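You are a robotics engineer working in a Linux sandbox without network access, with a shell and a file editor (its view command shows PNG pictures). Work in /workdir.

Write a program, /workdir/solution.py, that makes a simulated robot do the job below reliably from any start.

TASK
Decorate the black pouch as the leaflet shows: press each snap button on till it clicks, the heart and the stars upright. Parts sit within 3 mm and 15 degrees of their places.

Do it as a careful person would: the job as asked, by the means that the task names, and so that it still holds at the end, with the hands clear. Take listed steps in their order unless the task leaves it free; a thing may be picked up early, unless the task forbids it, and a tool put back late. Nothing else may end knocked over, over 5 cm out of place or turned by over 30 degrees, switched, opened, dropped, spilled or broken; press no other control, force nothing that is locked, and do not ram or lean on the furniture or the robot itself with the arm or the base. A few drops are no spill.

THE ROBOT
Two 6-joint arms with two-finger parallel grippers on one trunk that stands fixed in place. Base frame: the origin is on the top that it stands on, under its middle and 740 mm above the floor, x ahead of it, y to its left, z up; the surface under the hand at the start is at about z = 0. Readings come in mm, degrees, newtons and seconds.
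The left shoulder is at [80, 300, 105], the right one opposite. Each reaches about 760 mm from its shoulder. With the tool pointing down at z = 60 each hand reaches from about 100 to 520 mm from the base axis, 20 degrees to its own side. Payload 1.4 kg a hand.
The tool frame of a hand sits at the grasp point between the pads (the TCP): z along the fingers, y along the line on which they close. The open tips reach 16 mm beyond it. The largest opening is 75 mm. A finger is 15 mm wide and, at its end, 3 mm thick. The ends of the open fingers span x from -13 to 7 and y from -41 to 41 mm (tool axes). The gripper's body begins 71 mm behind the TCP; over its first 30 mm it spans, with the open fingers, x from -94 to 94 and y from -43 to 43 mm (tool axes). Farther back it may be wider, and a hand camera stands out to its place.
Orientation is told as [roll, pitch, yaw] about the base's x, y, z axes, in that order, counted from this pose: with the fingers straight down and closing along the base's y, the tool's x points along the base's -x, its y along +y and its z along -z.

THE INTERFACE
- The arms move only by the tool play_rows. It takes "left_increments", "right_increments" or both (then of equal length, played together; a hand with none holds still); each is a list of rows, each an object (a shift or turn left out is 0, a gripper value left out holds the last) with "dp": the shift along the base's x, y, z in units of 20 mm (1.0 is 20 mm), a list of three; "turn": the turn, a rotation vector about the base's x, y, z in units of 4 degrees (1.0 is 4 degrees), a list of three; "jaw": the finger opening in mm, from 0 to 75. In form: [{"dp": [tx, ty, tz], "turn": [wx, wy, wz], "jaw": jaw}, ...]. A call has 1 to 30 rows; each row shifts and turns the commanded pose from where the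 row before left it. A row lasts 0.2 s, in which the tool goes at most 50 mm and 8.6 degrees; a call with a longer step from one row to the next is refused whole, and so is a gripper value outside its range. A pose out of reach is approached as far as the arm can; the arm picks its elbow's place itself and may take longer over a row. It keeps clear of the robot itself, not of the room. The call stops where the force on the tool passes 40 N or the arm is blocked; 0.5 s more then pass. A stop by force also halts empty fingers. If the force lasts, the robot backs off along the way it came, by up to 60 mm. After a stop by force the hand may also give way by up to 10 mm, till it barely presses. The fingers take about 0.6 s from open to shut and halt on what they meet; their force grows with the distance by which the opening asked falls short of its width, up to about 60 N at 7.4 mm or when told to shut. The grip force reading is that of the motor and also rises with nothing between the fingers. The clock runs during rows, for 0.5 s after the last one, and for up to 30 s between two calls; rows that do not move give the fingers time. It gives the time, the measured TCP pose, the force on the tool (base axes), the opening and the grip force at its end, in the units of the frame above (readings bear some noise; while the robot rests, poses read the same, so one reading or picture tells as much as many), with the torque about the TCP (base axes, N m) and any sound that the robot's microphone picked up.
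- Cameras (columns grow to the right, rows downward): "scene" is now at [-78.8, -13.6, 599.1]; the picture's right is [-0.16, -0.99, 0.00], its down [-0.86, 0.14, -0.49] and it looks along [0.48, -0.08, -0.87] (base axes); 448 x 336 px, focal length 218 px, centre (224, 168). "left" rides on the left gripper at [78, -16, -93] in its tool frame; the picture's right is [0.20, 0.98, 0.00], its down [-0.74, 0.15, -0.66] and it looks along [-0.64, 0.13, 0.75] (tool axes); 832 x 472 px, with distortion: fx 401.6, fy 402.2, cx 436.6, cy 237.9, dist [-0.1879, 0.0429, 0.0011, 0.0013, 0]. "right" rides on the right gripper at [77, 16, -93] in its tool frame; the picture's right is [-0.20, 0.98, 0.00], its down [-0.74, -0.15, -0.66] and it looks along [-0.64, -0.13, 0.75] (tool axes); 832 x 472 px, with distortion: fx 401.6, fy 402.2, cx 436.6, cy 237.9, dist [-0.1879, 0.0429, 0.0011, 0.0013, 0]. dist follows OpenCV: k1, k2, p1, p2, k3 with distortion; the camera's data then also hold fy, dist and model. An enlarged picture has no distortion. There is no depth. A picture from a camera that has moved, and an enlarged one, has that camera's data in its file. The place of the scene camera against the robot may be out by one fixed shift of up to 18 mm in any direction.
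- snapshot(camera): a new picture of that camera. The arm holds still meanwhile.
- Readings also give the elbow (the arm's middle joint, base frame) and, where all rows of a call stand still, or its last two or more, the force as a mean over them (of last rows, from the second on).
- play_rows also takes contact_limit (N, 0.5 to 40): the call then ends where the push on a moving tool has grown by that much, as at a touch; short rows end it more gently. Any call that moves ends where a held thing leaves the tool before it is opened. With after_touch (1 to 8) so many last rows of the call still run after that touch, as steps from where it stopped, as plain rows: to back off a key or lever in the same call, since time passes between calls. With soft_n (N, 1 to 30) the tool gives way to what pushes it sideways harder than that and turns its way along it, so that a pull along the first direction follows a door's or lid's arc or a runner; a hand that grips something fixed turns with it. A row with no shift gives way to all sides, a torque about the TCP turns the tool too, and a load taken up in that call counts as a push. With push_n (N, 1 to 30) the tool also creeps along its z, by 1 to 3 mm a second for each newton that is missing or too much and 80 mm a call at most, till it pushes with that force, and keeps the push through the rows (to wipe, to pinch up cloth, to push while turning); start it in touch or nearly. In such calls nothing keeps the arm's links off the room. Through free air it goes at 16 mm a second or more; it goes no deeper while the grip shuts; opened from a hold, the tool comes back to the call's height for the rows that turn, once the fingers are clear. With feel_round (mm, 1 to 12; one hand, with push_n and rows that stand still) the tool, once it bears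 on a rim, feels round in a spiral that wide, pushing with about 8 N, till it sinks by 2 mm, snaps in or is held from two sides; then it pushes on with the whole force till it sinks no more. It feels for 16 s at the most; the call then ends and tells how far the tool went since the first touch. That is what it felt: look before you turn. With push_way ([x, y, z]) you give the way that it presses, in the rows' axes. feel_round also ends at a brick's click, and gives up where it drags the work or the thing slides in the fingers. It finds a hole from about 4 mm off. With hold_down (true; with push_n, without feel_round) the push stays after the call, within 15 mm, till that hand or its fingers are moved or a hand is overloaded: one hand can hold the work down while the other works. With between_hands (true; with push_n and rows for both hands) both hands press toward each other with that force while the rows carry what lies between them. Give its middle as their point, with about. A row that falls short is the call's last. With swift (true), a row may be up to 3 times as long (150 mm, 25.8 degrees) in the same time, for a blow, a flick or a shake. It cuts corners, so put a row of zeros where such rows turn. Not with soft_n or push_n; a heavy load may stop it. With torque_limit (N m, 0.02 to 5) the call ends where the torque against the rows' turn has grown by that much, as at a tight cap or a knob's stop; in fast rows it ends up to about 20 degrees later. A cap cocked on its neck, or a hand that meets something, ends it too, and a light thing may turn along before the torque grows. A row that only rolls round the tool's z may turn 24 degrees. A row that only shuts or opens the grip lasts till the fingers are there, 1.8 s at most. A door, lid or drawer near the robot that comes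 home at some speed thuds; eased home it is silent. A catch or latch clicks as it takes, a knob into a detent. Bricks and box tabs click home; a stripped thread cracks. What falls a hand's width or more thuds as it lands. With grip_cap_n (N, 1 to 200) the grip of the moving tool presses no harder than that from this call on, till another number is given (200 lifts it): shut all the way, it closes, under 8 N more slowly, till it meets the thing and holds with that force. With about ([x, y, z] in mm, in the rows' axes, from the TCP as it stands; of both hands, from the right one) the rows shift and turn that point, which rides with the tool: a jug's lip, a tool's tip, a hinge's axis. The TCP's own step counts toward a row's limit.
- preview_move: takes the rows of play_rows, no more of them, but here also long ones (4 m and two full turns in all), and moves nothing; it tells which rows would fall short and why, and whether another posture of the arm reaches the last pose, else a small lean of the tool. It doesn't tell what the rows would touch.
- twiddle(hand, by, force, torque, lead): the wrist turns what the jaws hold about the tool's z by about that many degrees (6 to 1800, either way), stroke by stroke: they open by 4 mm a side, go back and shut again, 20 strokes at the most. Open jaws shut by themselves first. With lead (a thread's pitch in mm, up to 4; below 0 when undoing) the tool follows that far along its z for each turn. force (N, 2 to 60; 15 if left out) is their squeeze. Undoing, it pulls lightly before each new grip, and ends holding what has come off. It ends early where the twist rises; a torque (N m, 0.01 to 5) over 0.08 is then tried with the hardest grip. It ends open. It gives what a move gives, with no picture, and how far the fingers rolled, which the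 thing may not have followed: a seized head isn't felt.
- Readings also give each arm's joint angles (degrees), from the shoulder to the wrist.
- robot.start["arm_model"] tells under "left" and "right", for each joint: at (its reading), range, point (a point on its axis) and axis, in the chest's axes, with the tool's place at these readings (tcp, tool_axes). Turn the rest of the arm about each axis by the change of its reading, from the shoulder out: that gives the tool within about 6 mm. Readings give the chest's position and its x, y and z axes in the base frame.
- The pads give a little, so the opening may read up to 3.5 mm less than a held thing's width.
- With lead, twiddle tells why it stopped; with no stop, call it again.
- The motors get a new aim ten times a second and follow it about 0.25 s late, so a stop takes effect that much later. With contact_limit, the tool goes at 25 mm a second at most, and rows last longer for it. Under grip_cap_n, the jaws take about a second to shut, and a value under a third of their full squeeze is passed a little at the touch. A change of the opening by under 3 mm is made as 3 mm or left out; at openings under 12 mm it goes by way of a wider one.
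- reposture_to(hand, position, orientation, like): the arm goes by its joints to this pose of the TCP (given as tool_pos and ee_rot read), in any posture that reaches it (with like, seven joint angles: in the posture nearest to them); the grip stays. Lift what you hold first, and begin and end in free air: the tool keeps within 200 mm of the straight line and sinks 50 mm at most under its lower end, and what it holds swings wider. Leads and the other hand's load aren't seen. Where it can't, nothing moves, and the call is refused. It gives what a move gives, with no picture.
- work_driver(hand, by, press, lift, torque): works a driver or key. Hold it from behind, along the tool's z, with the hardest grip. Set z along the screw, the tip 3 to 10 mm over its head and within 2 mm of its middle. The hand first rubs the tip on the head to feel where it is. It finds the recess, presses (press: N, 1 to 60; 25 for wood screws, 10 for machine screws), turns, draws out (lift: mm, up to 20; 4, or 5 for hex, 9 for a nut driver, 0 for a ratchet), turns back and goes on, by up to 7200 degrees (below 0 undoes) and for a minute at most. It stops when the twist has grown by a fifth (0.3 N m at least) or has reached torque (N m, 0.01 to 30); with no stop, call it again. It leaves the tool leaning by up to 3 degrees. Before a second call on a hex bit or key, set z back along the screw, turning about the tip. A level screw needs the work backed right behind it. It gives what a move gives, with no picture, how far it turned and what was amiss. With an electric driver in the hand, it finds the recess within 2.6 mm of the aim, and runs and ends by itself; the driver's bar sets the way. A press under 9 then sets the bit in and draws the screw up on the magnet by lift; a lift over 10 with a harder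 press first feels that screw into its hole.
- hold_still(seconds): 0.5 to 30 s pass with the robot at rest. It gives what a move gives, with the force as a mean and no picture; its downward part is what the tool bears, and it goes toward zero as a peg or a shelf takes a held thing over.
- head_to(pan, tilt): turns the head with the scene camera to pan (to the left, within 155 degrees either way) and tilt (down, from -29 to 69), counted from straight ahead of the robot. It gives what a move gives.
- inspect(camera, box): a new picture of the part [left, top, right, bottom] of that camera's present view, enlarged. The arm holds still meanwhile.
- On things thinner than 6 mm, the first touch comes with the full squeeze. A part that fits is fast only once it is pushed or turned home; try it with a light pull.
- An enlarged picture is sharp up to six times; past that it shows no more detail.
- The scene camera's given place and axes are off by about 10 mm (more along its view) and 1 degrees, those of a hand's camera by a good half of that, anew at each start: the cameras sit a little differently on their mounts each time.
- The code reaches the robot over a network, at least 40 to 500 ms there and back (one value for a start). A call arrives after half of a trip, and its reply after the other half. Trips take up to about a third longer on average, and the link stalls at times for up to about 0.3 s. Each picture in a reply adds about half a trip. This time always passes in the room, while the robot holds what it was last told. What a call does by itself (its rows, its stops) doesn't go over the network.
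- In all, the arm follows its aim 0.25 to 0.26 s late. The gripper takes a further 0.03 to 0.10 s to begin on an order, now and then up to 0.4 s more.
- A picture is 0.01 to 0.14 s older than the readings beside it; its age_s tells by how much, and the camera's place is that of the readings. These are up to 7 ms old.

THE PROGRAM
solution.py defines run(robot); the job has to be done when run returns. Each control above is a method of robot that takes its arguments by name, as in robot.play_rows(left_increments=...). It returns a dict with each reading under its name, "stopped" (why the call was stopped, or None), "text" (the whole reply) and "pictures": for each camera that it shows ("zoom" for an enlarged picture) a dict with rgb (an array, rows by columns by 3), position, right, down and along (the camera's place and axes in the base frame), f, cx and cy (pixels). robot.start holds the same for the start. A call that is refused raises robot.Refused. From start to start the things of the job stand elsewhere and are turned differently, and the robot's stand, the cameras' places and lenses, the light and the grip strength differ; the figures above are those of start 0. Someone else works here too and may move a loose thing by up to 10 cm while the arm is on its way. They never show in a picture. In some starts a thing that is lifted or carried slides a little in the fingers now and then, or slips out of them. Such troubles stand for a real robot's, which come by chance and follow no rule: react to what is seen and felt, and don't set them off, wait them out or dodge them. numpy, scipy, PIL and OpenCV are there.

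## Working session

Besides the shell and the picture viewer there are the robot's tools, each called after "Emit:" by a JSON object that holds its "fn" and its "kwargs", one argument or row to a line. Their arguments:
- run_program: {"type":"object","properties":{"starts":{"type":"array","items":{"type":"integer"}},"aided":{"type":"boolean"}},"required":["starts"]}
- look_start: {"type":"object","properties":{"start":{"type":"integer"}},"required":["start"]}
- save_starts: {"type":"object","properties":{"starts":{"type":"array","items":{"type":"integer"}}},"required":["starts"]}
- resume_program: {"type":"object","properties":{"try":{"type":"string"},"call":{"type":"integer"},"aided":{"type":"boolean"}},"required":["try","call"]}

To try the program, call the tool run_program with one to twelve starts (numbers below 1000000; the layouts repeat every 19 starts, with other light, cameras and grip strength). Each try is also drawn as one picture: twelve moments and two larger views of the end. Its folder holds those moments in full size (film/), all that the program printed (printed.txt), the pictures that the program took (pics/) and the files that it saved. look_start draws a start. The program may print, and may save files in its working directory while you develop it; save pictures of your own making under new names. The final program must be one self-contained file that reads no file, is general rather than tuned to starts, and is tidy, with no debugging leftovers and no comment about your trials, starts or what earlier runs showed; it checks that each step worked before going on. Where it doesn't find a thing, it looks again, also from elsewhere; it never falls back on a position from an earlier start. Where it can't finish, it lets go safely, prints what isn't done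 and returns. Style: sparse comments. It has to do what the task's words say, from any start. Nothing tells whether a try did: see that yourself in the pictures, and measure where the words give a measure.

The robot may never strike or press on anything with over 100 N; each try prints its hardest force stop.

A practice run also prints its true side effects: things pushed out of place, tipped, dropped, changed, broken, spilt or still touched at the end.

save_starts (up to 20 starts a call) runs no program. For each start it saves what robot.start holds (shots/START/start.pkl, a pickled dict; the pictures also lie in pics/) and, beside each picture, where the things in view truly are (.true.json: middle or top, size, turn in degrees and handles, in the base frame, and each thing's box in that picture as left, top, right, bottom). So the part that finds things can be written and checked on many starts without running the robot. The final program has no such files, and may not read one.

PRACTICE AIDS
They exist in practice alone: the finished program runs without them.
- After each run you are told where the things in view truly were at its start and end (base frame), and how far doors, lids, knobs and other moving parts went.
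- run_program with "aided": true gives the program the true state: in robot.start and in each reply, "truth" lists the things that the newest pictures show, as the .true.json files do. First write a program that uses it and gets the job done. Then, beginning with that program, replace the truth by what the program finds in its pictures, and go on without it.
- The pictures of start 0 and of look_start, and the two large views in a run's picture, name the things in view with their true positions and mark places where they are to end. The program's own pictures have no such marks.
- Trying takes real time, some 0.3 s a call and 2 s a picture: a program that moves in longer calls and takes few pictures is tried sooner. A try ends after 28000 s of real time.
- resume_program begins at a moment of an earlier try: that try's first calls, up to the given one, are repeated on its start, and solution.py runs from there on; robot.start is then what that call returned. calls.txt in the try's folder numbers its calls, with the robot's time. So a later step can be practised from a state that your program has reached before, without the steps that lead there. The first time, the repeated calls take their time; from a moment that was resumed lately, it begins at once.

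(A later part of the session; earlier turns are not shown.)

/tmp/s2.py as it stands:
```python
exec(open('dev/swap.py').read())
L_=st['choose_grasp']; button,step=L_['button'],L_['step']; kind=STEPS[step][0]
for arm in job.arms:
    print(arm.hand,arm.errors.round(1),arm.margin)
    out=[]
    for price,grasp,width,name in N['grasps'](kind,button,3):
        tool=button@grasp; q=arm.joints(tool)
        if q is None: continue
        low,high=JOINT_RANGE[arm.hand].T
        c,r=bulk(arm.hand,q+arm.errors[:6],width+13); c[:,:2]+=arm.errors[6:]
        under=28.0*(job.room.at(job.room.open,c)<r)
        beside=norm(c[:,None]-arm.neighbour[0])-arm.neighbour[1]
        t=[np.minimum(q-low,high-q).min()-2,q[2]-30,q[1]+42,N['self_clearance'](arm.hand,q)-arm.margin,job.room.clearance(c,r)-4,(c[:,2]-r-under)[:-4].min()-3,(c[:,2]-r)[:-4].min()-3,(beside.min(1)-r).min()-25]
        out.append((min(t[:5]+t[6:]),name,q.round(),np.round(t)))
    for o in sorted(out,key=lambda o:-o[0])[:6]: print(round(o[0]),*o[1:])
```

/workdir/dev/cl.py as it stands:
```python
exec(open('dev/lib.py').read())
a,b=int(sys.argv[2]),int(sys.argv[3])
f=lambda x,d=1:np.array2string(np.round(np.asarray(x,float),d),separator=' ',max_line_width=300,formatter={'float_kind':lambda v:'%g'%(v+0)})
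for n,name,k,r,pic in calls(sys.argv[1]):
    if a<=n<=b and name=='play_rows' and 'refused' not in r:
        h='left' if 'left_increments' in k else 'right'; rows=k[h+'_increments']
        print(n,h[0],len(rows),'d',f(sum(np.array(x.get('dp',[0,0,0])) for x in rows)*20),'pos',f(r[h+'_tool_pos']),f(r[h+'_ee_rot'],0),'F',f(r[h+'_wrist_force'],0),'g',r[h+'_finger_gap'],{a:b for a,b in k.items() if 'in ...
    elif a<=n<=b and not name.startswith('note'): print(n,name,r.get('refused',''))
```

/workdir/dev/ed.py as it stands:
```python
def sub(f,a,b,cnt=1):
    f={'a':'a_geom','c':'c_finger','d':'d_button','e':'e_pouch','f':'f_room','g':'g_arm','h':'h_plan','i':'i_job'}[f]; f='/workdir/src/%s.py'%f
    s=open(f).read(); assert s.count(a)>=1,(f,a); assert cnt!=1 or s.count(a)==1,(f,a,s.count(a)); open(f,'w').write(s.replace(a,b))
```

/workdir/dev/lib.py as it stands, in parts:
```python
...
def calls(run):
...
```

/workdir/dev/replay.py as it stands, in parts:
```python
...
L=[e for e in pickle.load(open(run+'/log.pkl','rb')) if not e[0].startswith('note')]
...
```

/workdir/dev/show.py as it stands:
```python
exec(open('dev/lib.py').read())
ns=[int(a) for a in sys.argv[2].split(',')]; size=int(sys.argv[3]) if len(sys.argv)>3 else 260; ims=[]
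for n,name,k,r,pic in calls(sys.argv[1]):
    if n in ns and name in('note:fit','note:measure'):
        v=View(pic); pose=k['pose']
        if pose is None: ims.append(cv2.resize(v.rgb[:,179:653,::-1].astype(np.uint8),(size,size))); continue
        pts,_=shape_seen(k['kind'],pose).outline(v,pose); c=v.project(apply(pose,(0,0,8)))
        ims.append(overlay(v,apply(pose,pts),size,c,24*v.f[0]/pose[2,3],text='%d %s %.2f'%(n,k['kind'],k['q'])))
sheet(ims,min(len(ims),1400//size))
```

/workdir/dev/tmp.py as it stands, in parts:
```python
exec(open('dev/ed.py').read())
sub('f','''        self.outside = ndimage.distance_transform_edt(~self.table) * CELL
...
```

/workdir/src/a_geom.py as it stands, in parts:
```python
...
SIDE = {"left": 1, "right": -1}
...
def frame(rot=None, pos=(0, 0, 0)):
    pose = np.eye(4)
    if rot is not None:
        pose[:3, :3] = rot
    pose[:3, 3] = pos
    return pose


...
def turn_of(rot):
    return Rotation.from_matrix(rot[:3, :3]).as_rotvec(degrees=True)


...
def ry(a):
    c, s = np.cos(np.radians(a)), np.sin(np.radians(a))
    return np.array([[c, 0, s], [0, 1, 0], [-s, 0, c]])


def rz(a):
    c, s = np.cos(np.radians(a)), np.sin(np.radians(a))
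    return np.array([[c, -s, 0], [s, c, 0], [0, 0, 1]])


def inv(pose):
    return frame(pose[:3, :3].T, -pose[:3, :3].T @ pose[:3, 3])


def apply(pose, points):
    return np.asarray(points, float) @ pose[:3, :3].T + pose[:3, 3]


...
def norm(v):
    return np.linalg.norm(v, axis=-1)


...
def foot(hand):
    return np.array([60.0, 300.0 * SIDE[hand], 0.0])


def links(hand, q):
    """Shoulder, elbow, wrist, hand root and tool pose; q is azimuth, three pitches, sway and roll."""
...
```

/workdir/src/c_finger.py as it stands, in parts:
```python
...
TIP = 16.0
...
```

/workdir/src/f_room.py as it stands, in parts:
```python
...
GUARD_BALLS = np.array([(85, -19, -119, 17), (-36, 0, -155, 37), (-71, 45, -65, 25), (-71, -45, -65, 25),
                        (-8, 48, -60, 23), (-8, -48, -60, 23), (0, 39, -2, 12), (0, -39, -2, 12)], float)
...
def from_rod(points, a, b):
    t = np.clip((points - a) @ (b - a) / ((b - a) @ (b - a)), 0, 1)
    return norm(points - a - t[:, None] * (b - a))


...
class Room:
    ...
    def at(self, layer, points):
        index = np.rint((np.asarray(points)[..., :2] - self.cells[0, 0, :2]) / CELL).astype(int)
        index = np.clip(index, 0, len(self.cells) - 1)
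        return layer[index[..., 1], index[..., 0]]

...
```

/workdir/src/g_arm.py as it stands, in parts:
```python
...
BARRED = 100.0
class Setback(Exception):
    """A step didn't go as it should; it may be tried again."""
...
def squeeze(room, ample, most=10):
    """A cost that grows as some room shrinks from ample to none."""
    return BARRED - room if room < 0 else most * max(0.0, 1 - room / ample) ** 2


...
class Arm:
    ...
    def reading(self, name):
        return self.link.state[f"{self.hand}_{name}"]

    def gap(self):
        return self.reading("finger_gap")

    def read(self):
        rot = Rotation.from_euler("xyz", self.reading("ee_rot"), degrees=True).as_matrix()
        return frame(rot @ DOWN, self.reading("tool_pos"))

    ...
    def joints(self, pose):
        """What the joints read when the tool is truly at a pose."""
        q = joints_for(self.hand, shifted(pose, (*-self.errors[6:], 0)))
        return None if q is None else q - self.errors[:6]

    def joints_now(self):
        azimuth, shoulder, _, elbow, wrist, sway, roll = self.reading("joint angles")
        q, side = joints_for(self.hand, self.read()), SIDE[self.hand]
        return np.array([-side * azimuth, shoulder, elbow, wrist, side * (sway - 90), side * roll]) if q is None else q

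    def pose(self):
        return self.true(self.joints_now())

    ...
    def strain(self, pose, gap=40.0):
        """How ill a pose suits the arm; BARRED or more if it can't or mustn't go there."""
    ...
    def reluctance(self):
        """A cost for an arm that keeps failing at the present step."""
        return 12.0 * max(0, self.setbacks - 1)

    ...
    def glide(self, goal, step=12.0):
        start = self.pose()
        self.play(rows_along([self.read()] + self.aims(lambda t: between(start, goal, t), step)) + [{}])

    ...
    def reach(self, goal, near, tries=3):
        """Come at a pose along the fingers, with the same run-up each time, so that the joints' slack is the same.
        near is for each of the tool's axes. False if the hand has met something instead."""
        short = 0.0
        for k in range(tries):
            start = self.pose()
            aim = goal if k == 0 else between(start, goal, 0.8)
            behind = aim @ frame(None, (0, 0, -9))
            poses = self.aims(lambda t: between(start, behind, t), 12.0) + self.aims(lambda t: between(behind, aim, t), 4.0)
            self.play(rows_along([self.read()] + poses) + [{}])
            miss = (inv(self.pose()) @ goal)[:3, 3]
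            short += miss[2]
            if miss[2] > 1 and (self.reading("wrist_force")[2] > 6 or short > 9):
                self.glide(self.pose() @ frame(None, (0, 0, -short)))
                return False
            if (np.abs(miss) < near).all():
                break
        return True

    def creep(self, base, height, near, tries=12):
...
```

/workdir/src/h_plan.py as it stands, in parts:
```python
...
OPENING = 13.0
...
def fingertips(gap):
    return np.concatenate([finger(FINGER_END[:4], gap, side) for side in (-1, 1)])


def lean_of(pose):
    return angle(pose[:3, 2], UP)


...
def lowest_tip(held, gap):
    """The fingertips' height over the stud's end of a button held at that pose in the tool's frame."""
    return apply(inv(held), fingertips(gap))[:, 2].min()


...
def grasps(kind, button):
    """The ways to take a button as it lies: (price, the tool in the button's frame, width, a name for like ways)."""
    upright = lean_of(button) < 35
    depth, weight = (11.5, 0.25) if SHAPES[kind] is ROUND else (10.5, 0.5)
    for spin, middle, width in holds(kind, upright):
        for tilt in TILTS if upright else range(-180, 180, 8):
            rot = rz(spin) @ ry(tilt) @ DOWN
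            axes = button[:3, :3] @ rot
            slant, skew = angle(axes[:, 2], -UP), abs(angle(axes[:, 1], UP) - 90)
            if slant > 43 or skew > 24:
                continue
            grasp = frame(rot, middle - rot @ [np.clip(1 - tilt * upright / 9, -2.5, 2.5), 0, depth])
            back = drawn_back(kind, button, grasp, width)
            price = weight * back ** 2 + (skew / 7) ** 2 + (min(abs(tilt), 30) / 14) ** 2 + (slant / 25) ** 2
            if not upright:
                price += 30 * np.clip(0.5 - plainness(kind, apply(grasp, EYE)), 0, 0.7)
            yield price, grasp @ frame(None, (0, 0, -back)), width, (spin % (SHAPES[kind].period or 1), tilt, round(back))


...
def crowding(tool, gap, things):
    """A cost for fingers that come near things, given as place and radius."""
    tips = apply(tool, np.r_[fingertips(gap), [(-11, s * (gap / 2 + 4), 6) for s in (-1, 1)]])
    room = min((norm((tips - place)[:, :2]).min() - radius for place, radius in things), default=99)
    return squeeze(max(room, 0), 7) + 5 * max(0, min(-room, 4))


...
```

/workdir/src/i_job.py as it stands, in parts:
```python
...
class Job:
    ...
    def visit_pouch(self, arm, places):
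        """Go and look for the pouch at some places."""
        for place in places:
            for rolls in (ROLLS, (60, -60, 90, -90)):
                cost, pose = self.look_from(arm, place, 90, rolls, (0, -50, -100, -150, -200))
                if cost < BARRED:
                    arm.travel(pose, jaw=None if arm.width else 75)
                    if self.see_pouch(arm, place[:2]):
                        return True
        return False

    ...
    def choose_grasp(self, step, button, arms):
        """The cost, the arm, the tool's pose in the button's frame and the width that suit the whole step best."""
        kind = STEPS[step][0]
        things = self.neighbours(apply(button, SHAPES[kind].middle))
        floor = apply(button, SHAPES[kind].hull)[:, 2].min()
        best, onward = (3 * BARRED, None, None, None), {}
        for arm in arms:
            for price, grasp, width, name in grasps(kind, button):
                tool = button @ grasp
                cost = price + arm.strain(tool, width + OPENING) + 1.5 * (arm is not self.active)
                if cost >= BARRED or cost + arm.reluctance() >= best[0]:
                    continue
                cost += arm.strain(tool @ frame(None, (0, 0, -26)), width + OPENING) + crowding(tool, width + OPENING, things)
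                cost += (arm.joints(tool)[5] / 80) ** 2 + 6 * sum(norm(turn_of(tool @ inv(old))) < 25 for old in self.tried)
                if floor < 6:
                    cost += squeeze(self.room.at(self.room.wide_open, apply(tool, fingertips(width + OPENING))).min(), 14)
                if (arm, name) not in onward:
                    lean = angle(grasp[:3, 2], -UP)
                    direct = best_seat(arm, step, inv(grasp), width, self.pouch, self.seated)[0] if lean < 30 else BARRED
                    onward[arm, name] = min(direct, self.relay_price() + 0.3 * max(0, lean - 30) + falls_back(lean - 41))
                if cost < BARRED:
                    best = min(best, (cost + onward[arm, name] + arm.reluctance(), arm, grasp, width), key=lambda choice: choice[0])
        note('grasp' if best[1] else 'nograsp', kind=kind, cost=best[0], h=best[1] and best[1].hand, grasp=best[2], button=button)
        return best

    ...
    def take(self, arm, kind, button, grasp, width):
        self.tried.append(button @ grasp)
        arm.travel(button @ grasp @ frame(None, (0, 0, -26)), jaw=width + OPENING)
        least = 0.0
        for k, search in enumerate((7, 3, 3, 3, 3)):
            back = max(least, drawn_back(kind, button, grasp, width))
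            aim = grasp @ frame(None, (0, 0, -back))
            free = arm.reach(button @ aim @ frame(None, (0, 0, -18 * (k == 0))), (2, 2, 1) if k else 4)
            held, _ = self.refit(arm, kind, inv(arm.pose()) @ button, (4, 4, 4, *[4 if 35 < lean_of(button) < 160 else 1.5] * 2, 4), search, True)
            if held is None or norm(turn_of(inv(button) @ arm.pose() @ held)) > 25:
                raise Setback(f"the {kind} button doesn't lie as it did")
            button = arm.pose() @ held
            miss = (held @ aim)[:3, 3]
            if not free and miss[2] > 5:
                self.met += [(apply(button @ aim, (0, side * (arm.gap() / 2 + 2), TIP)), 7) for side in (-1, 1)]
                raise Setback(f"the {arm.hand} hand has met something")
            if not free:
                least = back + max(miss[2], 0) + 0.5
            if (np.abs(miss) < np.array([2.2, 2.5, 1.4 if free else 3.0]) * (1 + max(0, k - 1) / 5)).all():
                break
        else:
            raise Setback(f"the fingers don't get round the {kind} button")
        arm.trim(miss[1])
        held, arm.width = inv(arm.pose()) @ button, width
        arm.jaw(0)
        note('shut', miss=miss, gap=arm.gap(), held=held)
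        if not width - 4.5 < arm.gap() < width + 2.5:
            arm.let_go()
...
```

View /workdir/pics/a.png

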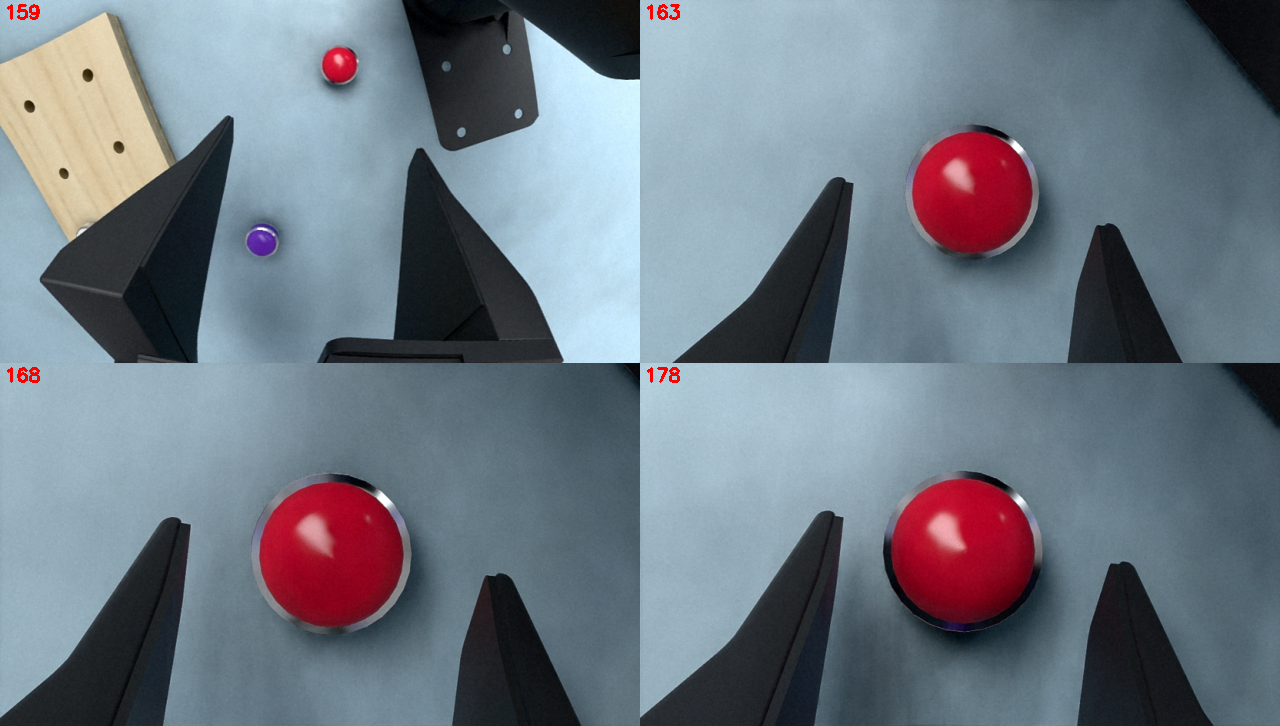

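```bash
cd /workdir; sed -n 1,200p src/a_geom.py | grep -n "def links" -B14 -A42; cat > dev/s1.py <<'E'
job=st['decorate']['self']; arm=job.arms[0]; np.set_printoptions(precision=1,suppress=True,linewidth=200)
print('errors',arm.errors,'eye',arm.eye[:3,3],arm.eye_read[:3,3])
def parts(hand,q):
    shoulder, elbow, wrist, root, tool = links(hand, q)
    motor = root + rz(q[0]) @ ry(q[1:4].sum() - 180) @ [80, 0, -7]
    centres = np.r_[apply(tool, GUARD_BALLS[:, :3] * [1, SIDE[hand], 1]), [motor], np.linspace(wrist, elbow, 6)[:4]]
    radii = np.r_[GUARD_BALLS[:, 3], 27, 56, 39, 39, 39]
    a=from_rod(centres,*(foot(hand)+[(0,-71,42),(0,71,42)]))-radii-41; b=(from_rod(centres, shoulder, elbow) - radii - 45)[:-4]
    cam=apply(tool,arm.eye[:3,3])-foot(hand)
    return 'plate %d:%.0f upper %d:%.0f cam r%.0f z%.0f rod %.0f'%(a.argmin(),a.min(),b.argmin(),b.min(),norm(cam[:2]),cam[2],from_rod(apply(tool,arm.eye[:3,3])[None],shoulder,elbow)[0])
keep=job.link.state
for n in range(A,B):
    if L[n][0]=='play_rows':
        job.link.state=L[n][2]; q=arm.joints_now()
        print(n,q,arm.reading('wrist_force'),'read',parts('left',q),'| true',parts('left',q+arm.errors[:6]))
E
(echo "A,B=162,178"; cat dev/s1.py) > dev/s2.py; python dev/replay.py runs/035_start6 dev/s2.py 178;  (echo "A,B=166,174"; cat dev/s1.py) > dev/s2.py; python dev/replay.py runs/035_start44 dev/s2.py 178; (echo "A,B=185,193"; cat dev/s1.py) > dev/s2.py; python dev/replay.py runs/035_start25 dev/s2.py 195
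```

```text
96-    return np.c_[np.cos(a), np.sin(a), np.zeros(n)]
97-
98-
99-# ---------------------------------------------------------------- arm kinematics
100-
101-DOWN = np.diag([-1.0, 1.0, -1.0])
102-UPPER, FORE, BEND, WRIST = 264.0, 252.3, 13.77, 74.0
103-TCP = np.array([44.0, 0.0, 166.3])
104-
105-
106-def foot(hand):
107-    return np.array([60.0, 300.0 * SIDE[hand], 0.0])
108-
109-
110:def links(hand, q):
111-    """Shoulder, elbow, wrist, hand root and tool pose; q is azimuth, three pitches, sway and roll."""
112-    plane = rz(q[0])
113-    shoulder = foot(hand) + plane @ [20.0, 0, 105.0]
114-    elbow = shoulder + UPPER * plane @ ry(q[1])[:, 2]
115-    wrist = elbow + FORE * plane @ ry(q[1] + q[2] - BEND)[:, 2]
116-    root = wrist + WRIST * plane @ ry(q[1] + q[2] + q[3])[:, 2]
117-    rot = plane @ ry(q[1] + q[2] + q[3] - 180) @ rx(q[4]) @ rz(q[5]) @ DOWN
118-    return shoulder, elbow, wrist, root, frame(rot, root + rot @ TCP)
119-
120-
121-def tool_at(hand, q):
122-    return links(hand, q)[4]
123-
124-
125-def joints_for(hand, pose):
126-    """Joint angles for a tool pose, or None beyond the arm's length."""
127-    root = pose[:3, 3] - pose[:3, :3] @ TCP - foot(hand)
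128-    azimuth = heading(root)
129-    m = rz(-azimuth) @ pose[:3, :3] @ DOWN
130-    pitch = np.degrees(np.arctan2(m[0, 2], m[2, 2]))
131-    sway = np.degrees(np.arcsin(np.clip(-m[1, 2], -1, 1)))
132-    roll = np.degrees(np.arctan2(m[1, 0], m[1, 1]))
133-    out, _, high = rz(-azimuth) @ root + WRIST * ry(pitch)[:, 2] - [20.0, 0, 105.0]
134-    span = np.hypot(out, high)
135-    if not 60 < span < UPPER + FORE - 2:
136-        return None
137-    inner = np.degrees(np.arccos((UPPER ** 2 + span ** 2 - FORE ** 2) / (2 * UPPER * span)))
138-    fold = np.degrees(np.arccos((span ** 2 - UPPER ** 2 - FORE ** 2) / (2 * UPPER * FORE)))
139-    shoulder, elbow = np.degrees(np.arctan2(out, high)) - inner, fold + BEND
140-    return np.array([azimuth, shoulder, elbow, pitch + 180 - shoulder - elbow, sway, roll])
141-
142-
143-# ---------------------------------------------------------------- pictures
144-
145-class View:
146-    """A picture; pose is the camera's, as read."""
147-
148-    def __init__(self, pic):
149-        self.rgb = np.asarray(pic["rgb"], np.float32)
150-        self.grey = self.rgb.mean(2)
151-        axes = np.c_[pic["right"], pic["down"], pic["along"]]
152-        self.pose = frame(Rotation.from_matrix(axes).as_matrix(), pic["position"])
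178 ['f', 'picture', 'zoom', 'refit', 'take', 'fetch', 'do_step', '<lambda>', 'insist', 'decorate', 'run', '<module>']
errors [ -0.1  -0.2   0.4  -2.   -0.1  -1.5 -14.2   2.4] eye [ 69.2  -9.8 -89.7] [ 77.3 -15.8 -93.1]
162 [ 30.    4.4 132.3  72.9  -2.8   6.3] [0.2, 0.1, 0.1] read plate 6:14 upper 0:5 cam r86 z156 rod 63 | true plate 6:18 upper 0:3 cam r85 z150 rod 63
164 [ 30.    3.7 136.1  69.   -3.1   7.3] [2.8, 1.8, 1.4] read plate 6:8 upper 0:-0 cam r78 z143 rod 57 | true plate 6:13 upper 0:-2 cam r77 z137 rod 57
165 [ 30.2   3.6 136.   69.   -3.2   7.2] [1.7, -0.7, -0.5] read plate 6:8 upper 0:-0 cam r78 z143 rod 57 | true plate 6:13 upper 0:-2 cam r77 z137 rod 57
166 [ 29.8   3.4 135.3  69.6  -3.2   6.4] [1.9, 0.6, 1.5] read plate 6:10 upper 0:-0 cam r78 z146 rod 58 | true plate 6:15 upper 0:-2 cam r78 z140 rod 58
167 [ 29.9   3.4 132.8  73.1  -2.9   5.5] [-0.1, -0.7, -0.7] read plate 6:12 upper 0:2 cam r82 z158 rod 60 | true plate 6:16 upper 0:0 cam r82 z152 rod 60
169 [ 30.2   3.2 128.1  78.   -2.7   5. ] [-0.3, -1.4, -0.9] read plate 6:24 upper 0:9 cam r91 z176 rod 68 | true plate 6:27 upper 0:8 cam r91 z171 rod 68
170 [ 46.2  -0.3 127.9  77.5  -5.5  15.3] [0.4, -1.0, 0.4] read plate 6:16 upper 6:30 cam r102 z180 rod 85 | true plate 6:18 upper 0:28 cam r101 z174 rod 84
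173 [ 31.   12.9 121.1  83.   -4.2   5.8] [-1.0, 0.2, 0.0] read plate 6:39 upper 0:23 cam r121 z184 rod 83 | true plate 6:41 upper 0:22 cam r121 z178 rod 84
174 [ 31.1  13.1 128.6  75.6  -3.5   4.9] [0.1, -0.3, 0.4] read plate 6:16 upper 0:10 cam r102 z156 rod 70 | true plate 6:20 upper 0:9 cam r101 z150 rod 70
176 [ 31.1  14.4 130.5  72.3  -3.4   4.7] [2.2, 2.1, 6.4] read plate 6:14 upper 0:8 cam r99 z143 rod 68 | true plate 6:19 upper 0:7 cam r98 z138 rod 69
177 [ 31.1  14.4 130.4  72.7  -3.4   4.8] [1.6, -0.3, 2.8] read plate 6:14 upper 0:8 cam r99 z145 rod 68 | true plate 6:18 upper 0:7 cam r98 z139 rod 69
setbacks [(3, 'the left hand has met something')]
178 ['f', 'call', 'play', 'glide', 'climb', 'rise', 'travel', 'hover', 'press', 'do_step', '<lambda>', 'insist', 'decorate', 'run', '<module>']
errors [ 0.2  0.4 -0.5 -1.9  0.  -1.8  8.1 -1. ] eye [ 82.1 -15.  -95. ] [ 77.6 -16.1 -93.2]
166 [ 40.5   2.2 134.5  72.4  -6.5  13.4] [0.5, 0.8, 0.8] read plate 6:2 upper 0:16 cam r87 z167 rod 70 | true plate 6:8 upper 0:15 cam r87 z162 rod 69
168 [ 39.5   2.2 138.3  67.6  -6.   14.4] [-1.1, 0.5, 0.7] read plate 6:-1 upper 0:12 cam r81 z150 rod 66 | true plate 6:6 upper 0:10 cam r82 z145 rod 65
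170 [ 39.5   2.2 138.4  67.6  -5.9  14.9] [1.5, 0.9, -0.5] read plate 6:-2 upper 0:13 cam r82 z150 rod 67 | true plate 6:5 upper 0:11 cam r82 z145 rod 66
171 [ 39.5   2.2 138.5  67.6  -6.   14.8] [0.1, 0.9, 1.2] read plate 6:-2 upper 0:12 cam r82 z150 rod 67 | true plate 6:5 upper 0:11 cam r82 z145 rod 66
172 [ 39.5   2.4 138.4  67.7  -6.   15.4] [-0.3, 0.2, -0.4] read plate 6:-2 upper 0:14 cam r83 z150 rod 68 | true plate 6:5 upper 0:12 cam r83 z145 rod 67
173 [ 39.5   2.4 138.4  67.7  -6.   15.4] [-0.3, 0.7, -0.1] read plate 6:-2 upper 0:14 cam r83 z150 rod 68 | true plate 6:5 upper 0:12 cam r83 z145 rod 67
setbacks []
195 ['f', 'call', 'play', 'glide', 'climb', 'rise', 'travel', 'hover', 'press', 'do_step', '<lambda>', 'insist', 'decorate', 'run', '<module>']
errors [  0.4   0.2  -0.2  -2.   -0.2  -2.8   4.2 -12.8] eye [ 75.8 -15.7 -91.7] [ 77.6 -15.6 -93.2]
185 [ 30.2   3.9 132.8  72.9  -2.9   7.3] [-0.5, 0.6, 0.7] read plate 6:12 upper 0:5 cam r83 z161 rod 62 | true plate 6:18 upper 0:3 cam r83 z156 rod 61
187 [ 30.2   4.3 136.4  68.4  -2.7   8. ] [1.8, 1.5, 1.6] read plate 6:6 upper 0:0 cam r77 z145 rod 57 | true plate 6:14 upper 0:-2 cam r76 z139 rod 56
188 [ 30.    4.2 136.7  68.4  -2.7   8.3] [1.7, 0.0, 1.3] read plate 6:6 upper 0:0 cam r76 z145 rod 57 | true plate 6:13 upper 0:-2 cam r76 z139 rod 56
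190 [ 29.9   4.3 136.7  68.1  -2.6   8.8] [1.1, 1.5, 0.5] read plate 6:6 upper 0:1 cam r77 z144 rod 58 | true plate 6:14 upper 0:-2 cam r77 z138 rod 57
191 [ 29.9   4.2 136.9  68.2  -2.6   8.8] [1.7, 0.9, 0.0] read plate 6:5 upper 0:1 cam r77 z144 rod 58 | true plate 6:13 upper 0:-2 cam r76 z138 rod 56
192 [ 29.7   4.2 137.   68.2  -2.5   9. ] [-0.1, 0.1, 0.0] read plate 6:4 upper 0:1 cam r76 z144 rod 57 | true plate 6:12 upper 0:-2 cam r75 z138 rod 56
setbacks []
```

```bash
cd /workdir; python dev/rep.py runs/035_start44 266 272 | cut -c1-150; python dev/cl.py runs/035_start44 267 272 | cut -c1-130; echo;  python dev/rep.py runs/034_start3 684 691 | cut -c1-150; python dev/cl.py runs/034_start3 685 691 | cut -c1-130; echo; python dev/rep.py runs/035_start39 60 130 | cut -c1-150
```

```text
266 measure l green 0.92 ('[232.3 -116.7 6.6]', 2)
266 grasp l 2.2 tilt 9 q [-68 42 69 58 -1 -4]
271 fit 1.0 d [0.2 0.6 -0.2] [0.1 0 0] at [-1.2 1.8 36] gap 32.7
271 setback 6 the left hand has met something
267 l 2 d [-3.2 11 1.8] pos [216.7 -106.3 58.5] [0 -8 -70] F [1 -3 0] g 32.7    
268 l 7 d [0.1 -0.4 -14.1] pos [215.8 -106.1 52.2] [0 -10 -70] F [0 -2 0] g 32.7    
269 l 7 d [0.8 -0.5 -6.3] pos [216.3 -106.6 47] [-1 -10 -70] F [2 -4 1] g 32.7    
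270 l 2 d [-0.6 2.1 10.4] pos [214.5 -103.1 49.4] [-1 -9 -70] F [0 0 -1] g 32.7    
271 inspect 
272 l 3 d [0 0 14.7] pos [215.1 -103.9 64.2] [-1 -9 -70] F [0 1 0] g 32.7    

684 measure l star 0.96 ('[207 -8.4 2.6]', 1)
684 grasp l 2.1 tilt 0 q [-61 27 96 58 -1 26]
687 fit 1.0 d [-0.9 -1.2 1.6] [0.2 0.1 0.2] at [-1.7 -1.4 31.9] gap 40.0
690 fit 1.0 d [1.2 -1.6 0.1] [0.5 -0.1 0.5] at [-2.3 -1.9 23.2] gap 40.0
690 setback 1 the left hand has met something
685 l 8 d [26.6 -24.5 0.7] pos [192.1 -11.9 64.8] [0 0 -35] F [-1 1 -1] g 40.0    
686 l 8 d [1.7 -0.9 -25] pos [196.1 -14 41.5] [0 0 -34] F [-1 0 0] g 40.0    
687 inspect 
688 l 7 d [-2.9 -0.2 -20.5] pos [194 -14.1 32.6] [0 0 -35] F [2 -1 8] g 40.0    
689 l 2 d [0.1 0.1 11.6] pos [193.4 -13.7 33.6] [0 0 -35] F [-2 4 -1] g 40.0    
690 inspect 
691 l 3 d [0.1 0.2 20] pos [192.9 -11.8 47.5] [1 1 -35] F [0 0 -1] g 40.0    

60 fit 1.0 d [-0.6 0.2 1.2] [-0.8 0.6 -0.3] at [8.1 0.2 9.1] gap 26.0
60 attempt 0.0
66 aimed [-1.24 -0.1 -1.24]
67 push 14 -3.6 [-1 2 12] SNAP
68 snapped 0
72 pouch l 11.2 [342.1 139.5 -0.2 -0.1 0 -176.8]
73 fit 0.93 d [-0.7 0.1 1.1] [0.7 -1.6 0.6] at [9 0.1 30] gap 34.1
73 confirm heart [0 0.3 -0.2 1.5 -0.5 -0.8]
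80 measure r star 0.92 ('[413.9 -83 -2.7]', 1)
80 grasp l 9.6 tilt 27 q [-49 46 66 44 15 30]
86 measure l star 0.95 ('[414.6 -85.1 2.7]', 1)
86 grasp l 7.4 tilt 27 q [-47 42 72 39 -3 -4]
90 fit 1.0 d [1.8 0.2 -2.8] [0 0.9 0.1] at [-1.2 1.9 30] gap 39.7
93 fit 1.0 d [-0.3 1.8 0.8] [-0.3 0.1 -0.2] at [-0.1 0.9 14.5] gap 39.7
95 shut [1.7 0.7 -0.2] 0.0
97 setback 1 the fingers didn't shut on the star button
105 measure r star 0.93 ('[452.2 -120.1 -1.6]', 7)
105 grasp r 24.8 tilt 9 q [32 47 64 74 -2 72]
108 fit 1.0 d [2.9 -0.3 -4.8] [6.2 -8.9 -4.3] at [7.3 -0.6 24.9] gap 40.0
112 fit 0.98 d [-4.3 -1.3 8.9] [-0.6 -0.6 0.8] at [0.2 -1.7 19.8] gap 40.0
114 fit 1.0 d [-1.8 0.9 0] [-2.4 -2.8 -2] at [2.3 1.1 12.1] gap 40.0
116 shut [-1.1 0.8 -0.4] 25.7
118 fit 1.0 d [0 -0.2 -0.2] [-0.5 3.9 0.7] at [2.8 -0.4 9.7] gap 25.7
118 relay star r cost -1.3 lean 8 -> 0 [120 10 0]
121 fit 1.0 d [-0.9 -0.1 0] [1 -2.3 -1.9] at [2.6 -0.3 9.1] gap 25.4
130 measure r star 0.94 ('[120.9 10.3 0.9]', 2)
130 grasp l 3.5 tilt 0 q [-74 15 112 51 1 38]
```

```bash
cd /workdir; cat > dev/t73.py <<'E'
exec(open('dev/lib.py').read())
from collections import defaultdict
S=defaultdict(list); rows=[]
for run in sorted(glob.glob('runs/02[4-9]_*')+glob.glob('runs/03*')):
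    try: L=list(calls(run))
    except Exception as e: continue
    g=None
    for n,name,k,r,pic in L:
        if name=='note:grasp': g=k
        if name=='note:shut' and g:
            kind=g['kind'] if g['kind'] in('star','heart') else 'round'; G=g['grasp']; tilt=np.degrees(np.arctan2(-inv(G)[0,2],-inv(G)[2,2])); lean=lean_of(g['button'])
            ok=k['gap']>(22 if kind=='star' else 19 if kind=='heart' else 15)
            key=(kind,'up' if lean<35 or (kind=='star' and lean>170 and 0) else 'tip',int(round(tilt/9))*9 if lean<35 else int(round(abs(tilt)/30))*30)
            S[key].append(ok)
            if kind=='star' and abs(tilt)>13: rows.append((round(tilt),ok,run[5:],n,np.round(k['miss'],1).tolist(),k['gap'],np.round(apply(k['held'],(0,0,7.5)),1).tolist(),round(lowest_tip(k['held'],27),1)))
for key in sorted(S): print(key,sum(S[key]),'/',len(S[key]),end=' | ')
print()
for r in sorted(rows):
    if abs(r[0])<60: print(*r)
E
python dev/t73.py
```

```text
('heart', 'tip', 60) 2 / 2 | ('heart', 'tip', 90) 1 / 1 | ('heart', 'tip', 150) 4 / 5 | ('heart', 'tip', 180) 5 / 5 | ('heart', 'up', -27) 1 / 1 | ('heart', 'up', -18) 7 / 7 | ('heart', 'up', -9) 1 / 1 | ('heart', 'up', 0) 17 / 17 | ('heart', 'up', 9) 39 / 39 | ('heart', 'up', 18) 20 / 20 | ('heart', 'up', 27) 6 / 6 | ('round', 'tip', 60) 2 / 2 | ('round', 'tip', 90) 4 / 4 | ('round', 'tip', 150) 4 / 4 | ('round', 'up', -27) 8 / 8 | ('round', 'up', -18) 14 / 14 | ('round', 'up', -9) 27 / 27 | ('round', 'up', 0) 239 / 239 | ('round', 'up', 9) 21 / 21 | ('round', 'up', 18) 24 / 24 | ('round', 'up', 27) 18 / 18 | ('star', 'tip', 60) 8 / 8 | ('star', 'tip', 150) 11 / 28 | ('star', 'tip', 180) 9 / 9 | ('star', 'up', -27) 3 / 3 | ('star', 'up', -18) 2 / 2 | ('star', 'up', -9) 6 / 6 | ('star', 'up', 0) 78 / 78 | ('star',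 'up', 9) 13 / 13 | ('star', 'up', 18) 1 / 1 | ('star', 'up', 27) 9 / 12 | 
-52 True 028_start26 271 [0.1, 1.0, 0.6] 25.4 [3.5, -1.3, 13.7] 0.0
-52 True 030_start0 245 [0.7, 0.9, 0.8] 25.3 [3.4, -0.6, 13.5] 0.0
-52 True 034_start0 520 [2.1, 1.7, -1.4] 25.3 [3.9, -0.1, 11.8] -1.9
-52 True 034_start7 377 [-0.1, -0.6, -0.7] 25.4 [2.2, -1.1, 12.4] 0.3
-52 True 034_start9 207 [0.4, -1.3, -1.3] 25.4 [3.1, 0.3, 11.0] -1.2
-27 True 028_start15 134 [-0.1, 0.0, -0.0] 25.4 [1.7, -0.1, 12.6] 1.9
-27 True 028_start34 93 [1.0, -1.7, -1.3] 25.5 [3.1, 0.0, 11.6] 0.5
-27 True 035_start7 134 [0.8, -1.5, -0.5] 25.6 [-3.9, 0.6, 8.8] -0.1
-18 True 028_start31 152 [0.5, -0.3, 0.3] 25.5 [-5.3, -0.3, 8.8] 1.2
-18 True 028_start35 109 [-0.2, 0.8, 0.2] 25.7 [-5.7, 0.3, 9.7] 1.9
18 True 030_start11 168 [1.4, -0.9, 0.0] 25.5 [7.5, -0.7, 12.6] 4.4
27 False 029_start7 387 [2.3, 0.5, -0.9] 0.0 [1.4, 0.9, 19.6] 8.1
27 False 030_start1 179 [1.4, 0.2, 1.1] 0.0 [0.3, -1.1, 14.2] 2.9
27 False 035_start39 95 [1.7, 0.7, -0.2] 0.0 [0.5, -0.3, 12.8] 1.7
27 True 028_start16 118 [1.0, 2.0, 0.2] 25.5 [-0.4, -0.9, 14.0] 2.1
27 True 029_start20 94 [0.5, -0.1, -0.5] 25.5 [-0.8, -0.0, 13.5] 1.7
27 True 029_start22 142 [0.6, 0.1, -0.2] 23.8 [-0.7, 0.2, 13.9] 2.1
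27 True 029_start7 215 [1.3, -1.5, 0.1] 25.4 [0.8, -0.3, 13.3] 2.0
27 True 030_start9 107 [-0.7, -1.4, -1.3] 25.4 [-1.0, 1.3, 11.9] 0.2
27 True 034_start0 564 [0.8, 1.4, 0.0] 25.3 [-1.1, -0.5, 12.4] 0.3
27 True 034_start1 419 [2.1, 1.7, -0.7] 25.4 [3.0, -0.0, 12.4] 2.4
27 True 034_start16 163 [-0.5, 1.0, -0.7] 25.5 [-1.5, 0.8, 12.6] 0.5
27 True 034_start3 708 [0.4, 1.5, 1.4] 25.6 [-0.3, -0.8, 14.7] 2.8
```

```bash
cd /workdir; python - <<'E'
exec(open('dev/ed.py').read())
sub('g','''        near is for each of the tool's axes. False if the hand has met something instead."""
        short = 0.0
''','''        near is for each of the tool's axes. Gives the pose at which the hand has met something, or None."""
        shorts = [0.0]
''')
sub('g','''            miss = (inv(self.pose()) @ goal)[:3, 3]
            short += miss[2]
            if miss[2] > 1 and (self.reading("wrist_force")[2] > 6 or short > 9):
                self.glide(self.pose() @ frame(None, (0, 0, -short)))
                return False
            if (np.abs(miss) < near).all():
                break
        return True
''','''            end = self.pose()
            miss = (inv(end) @ goal)[:3, 3]
            stalled = k > 0 and sum(shorts) + miss[2] > 9 and miss[2] > 0.6 * shorts[-1]
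            shorts.append(miss[2])
            if miss[2] > 1 and (self.reading("wrist_force")[2] > 6 or stalled):
                self.glide(end @ frame(None, (0, 0, -sum(shorts))))
                return end
            if (np.abs(miss) < near).all():
                break
        return None
''')
sub('i','''            free = arm.reach(''','''            met = arm.reach(''')
sub('i','''            if not free and miss[2] > 5:
                self.met += [(apply(button @ aim, (0, side * (arm.gap() / 2 + 2), TIP)), 7) for side in (-1, 1)]
                raise Setback(f"the {arm.hand} hand has met something")
            if not free:
                least = back + max(miss[2], 0) + 0.5
            if (np.abs(miss) < np.array([2.2, 2.5, 1.4 if free else 3.0]) * (1 + max(0, k - 1) / 5)).all():
''','''            if met is not None:
                short = (inv(met) @ button @ aim)[2, 3]
                if short > 5:
                    self.met += [(apply(button @ aim, (0, side * (arm.gap() / 2 + 2), TIP)), 7) for side in (-1, 1)]
                    raise Setback(f"the {arm.hand} hand has met something")
                least = back + max(short, 0) + 0.5
            if (np.abs(miss) < np.array([2.2, 2.5, 1.4 if met is None else 3.0]) * (1 + max(0, k - 1) / 5)).all():
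''')
sub('i','''                cost = price + arm.strain(tool, width + OPENING) + 1.5 * (arm is not self.active)
                if cost >= BARRED or cost + arm.reluctance() >= best[0]:
                    continue
                cost += arm.strain(tool @ frame(None, (0, 0, -26)), width + OPENING) + crowding(tool, width + OPENING, things)
                cost += (arm.joints(tool)[5] / 80) ** 2 + 6 * sum(norm(turn_of(tool @ inv(old))) < 25 for old in self.tried)
                if floor < 6:
                    cost += squeeze(self.room.at(self.room.wide_open, apply(tool, fingertips(width + OPENING))).min(), 14)
''','''                cost = price + arm.strain(tool, width + OPENING) + 1.5 * (arm is not self.active)
                if cost >= BARRED or cost + arm.reluctance() >= best[0]:
                    continue
                cost += arm.strain(tool @ frame(None, (0, 0, -26)), width + OPENING)
                if floor < 6:
                    cost += squeeze(self.room.at(self.room.wide_open, apply(tool, fingertips(width + OPENING))).min(), 14)
                if cost >= BARRED:
                    continue
                cost += crowding(tool, width + OPENING, things) + (arm.joints(tool)[5] / 80) ** 2
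                cost += 6 * sum(norm(turn_of(tool @ inv(old))) < 25 for old in self.tried)
''')
sub('i','''                if cost < BARRED:
                    best = min(best, (cost + onward[arm, name] + arm.reluctance(), arm, grasp, width), key=lambda choice: choice[0])
''','''                best = min(best, (cost + onward[arm, name] + arm.reluctance(), arm, grasp, width), key=lambda choice: choice[0])
''')
sub('h','''            if not upright:
                price += 30''','''            if upright and kind == "star":
                price += (tilt / 8) ** 2
            if not upright:
                price += 30''')
E
grep -n "def squeeze" -A4 src/g_arm.py; python dev/rep.py runs/034_start0 37 185 | cut -c1-110 | head -30; python dev/show.py runs/034_start0 42,43,46,47,50,53,66,67,70,73,78,84 210
```

```text
60:def squeeze(room, ample, most=10):
61-    """A cost that grows as some room shrinks from ample to none."""
62-    return BARRED - room if room < 0 else most * max(0.0, 1 - room / ample) ** 2
63-
64-
38 setback 0 dropped on purpose
42 measure r heart 0.34 ('[261.4 30.4 21.4]', 179)
43 measure r heart 0.75 ('[95 37 20.7]', 178)
46 measure r heart 0.22 ('[235.5 61.8 -8.8]', 172)
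47 measure r heart 0.75 ('[96.6 37 21.8]', 179)
50 measure r heart 0.25 ('[260.1 33.4 14.2]', 177)
53 measure r heart 0.29 ('[254.6 23.1 27.5]', 179)
53 grasp l 84.5 tilt 140 q [-62 39 94 79 -24 30]
57 fingers left 1.0
59 pouch l 9.8 [297.5 -141.9 3.1 -0.7 0 -89.3]
61 pouch l 11.4 [306.2 -155.4 0.3 -0.3 0 -89.3]
63 pouch l 9.5 [308.8 -153.9 -0.2 0 -0.1 -89.2]
66 measure l heart 0.57 ('[93.6 29.6 13.2]', 178)
67 measure l heart 0.23 ('[243.8 42.9 -10.9]', 177)
70 measure l heart 0.23 ('[172.7 41.8 52]', 179)
73 measure l heart 0.3 ('[245.6 71.7 26.3]', 179)
75 setback 0 the heart button isn't where it was
78 measure l heart 0.19 ('[208.4 39.2 23.5]', 174)
81 measure l heart 0.27 ('[257.1 65.2 30]', 179)
84 measure l heart 0.59 ('[93.4 29.7 13.4]', 178)
85 measure l heart 0.22 ('[247.2 42.6 -13.2]', 177)
90 measure l heart 0.33 ('[251.9 66.9 35.2]', 179)
102 measure l heart 0.29 ('[253.3 66.5 32.1]', 178)
111 measure l heart 0.31 ('[253.8 60.5 20.3]', 178)
116 measure l heart 0.3 ('[256.4 66.2 31.5]', 179)
137 measure r heart 0.31 ('[254.4 32.2 38.1]', 176)
148 measure r heart 0.3 ('[254.9 34.6 26.9]', 178)
151 measure r heart 0.22 ('[225.1 55.9 -8.2]', 176)
154 measure r heart 0.22 ('[224.4 51.7 -2.5]', 177)
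159 measure r heart 0.29 ('[258.9 34.4 30]', 178)
```

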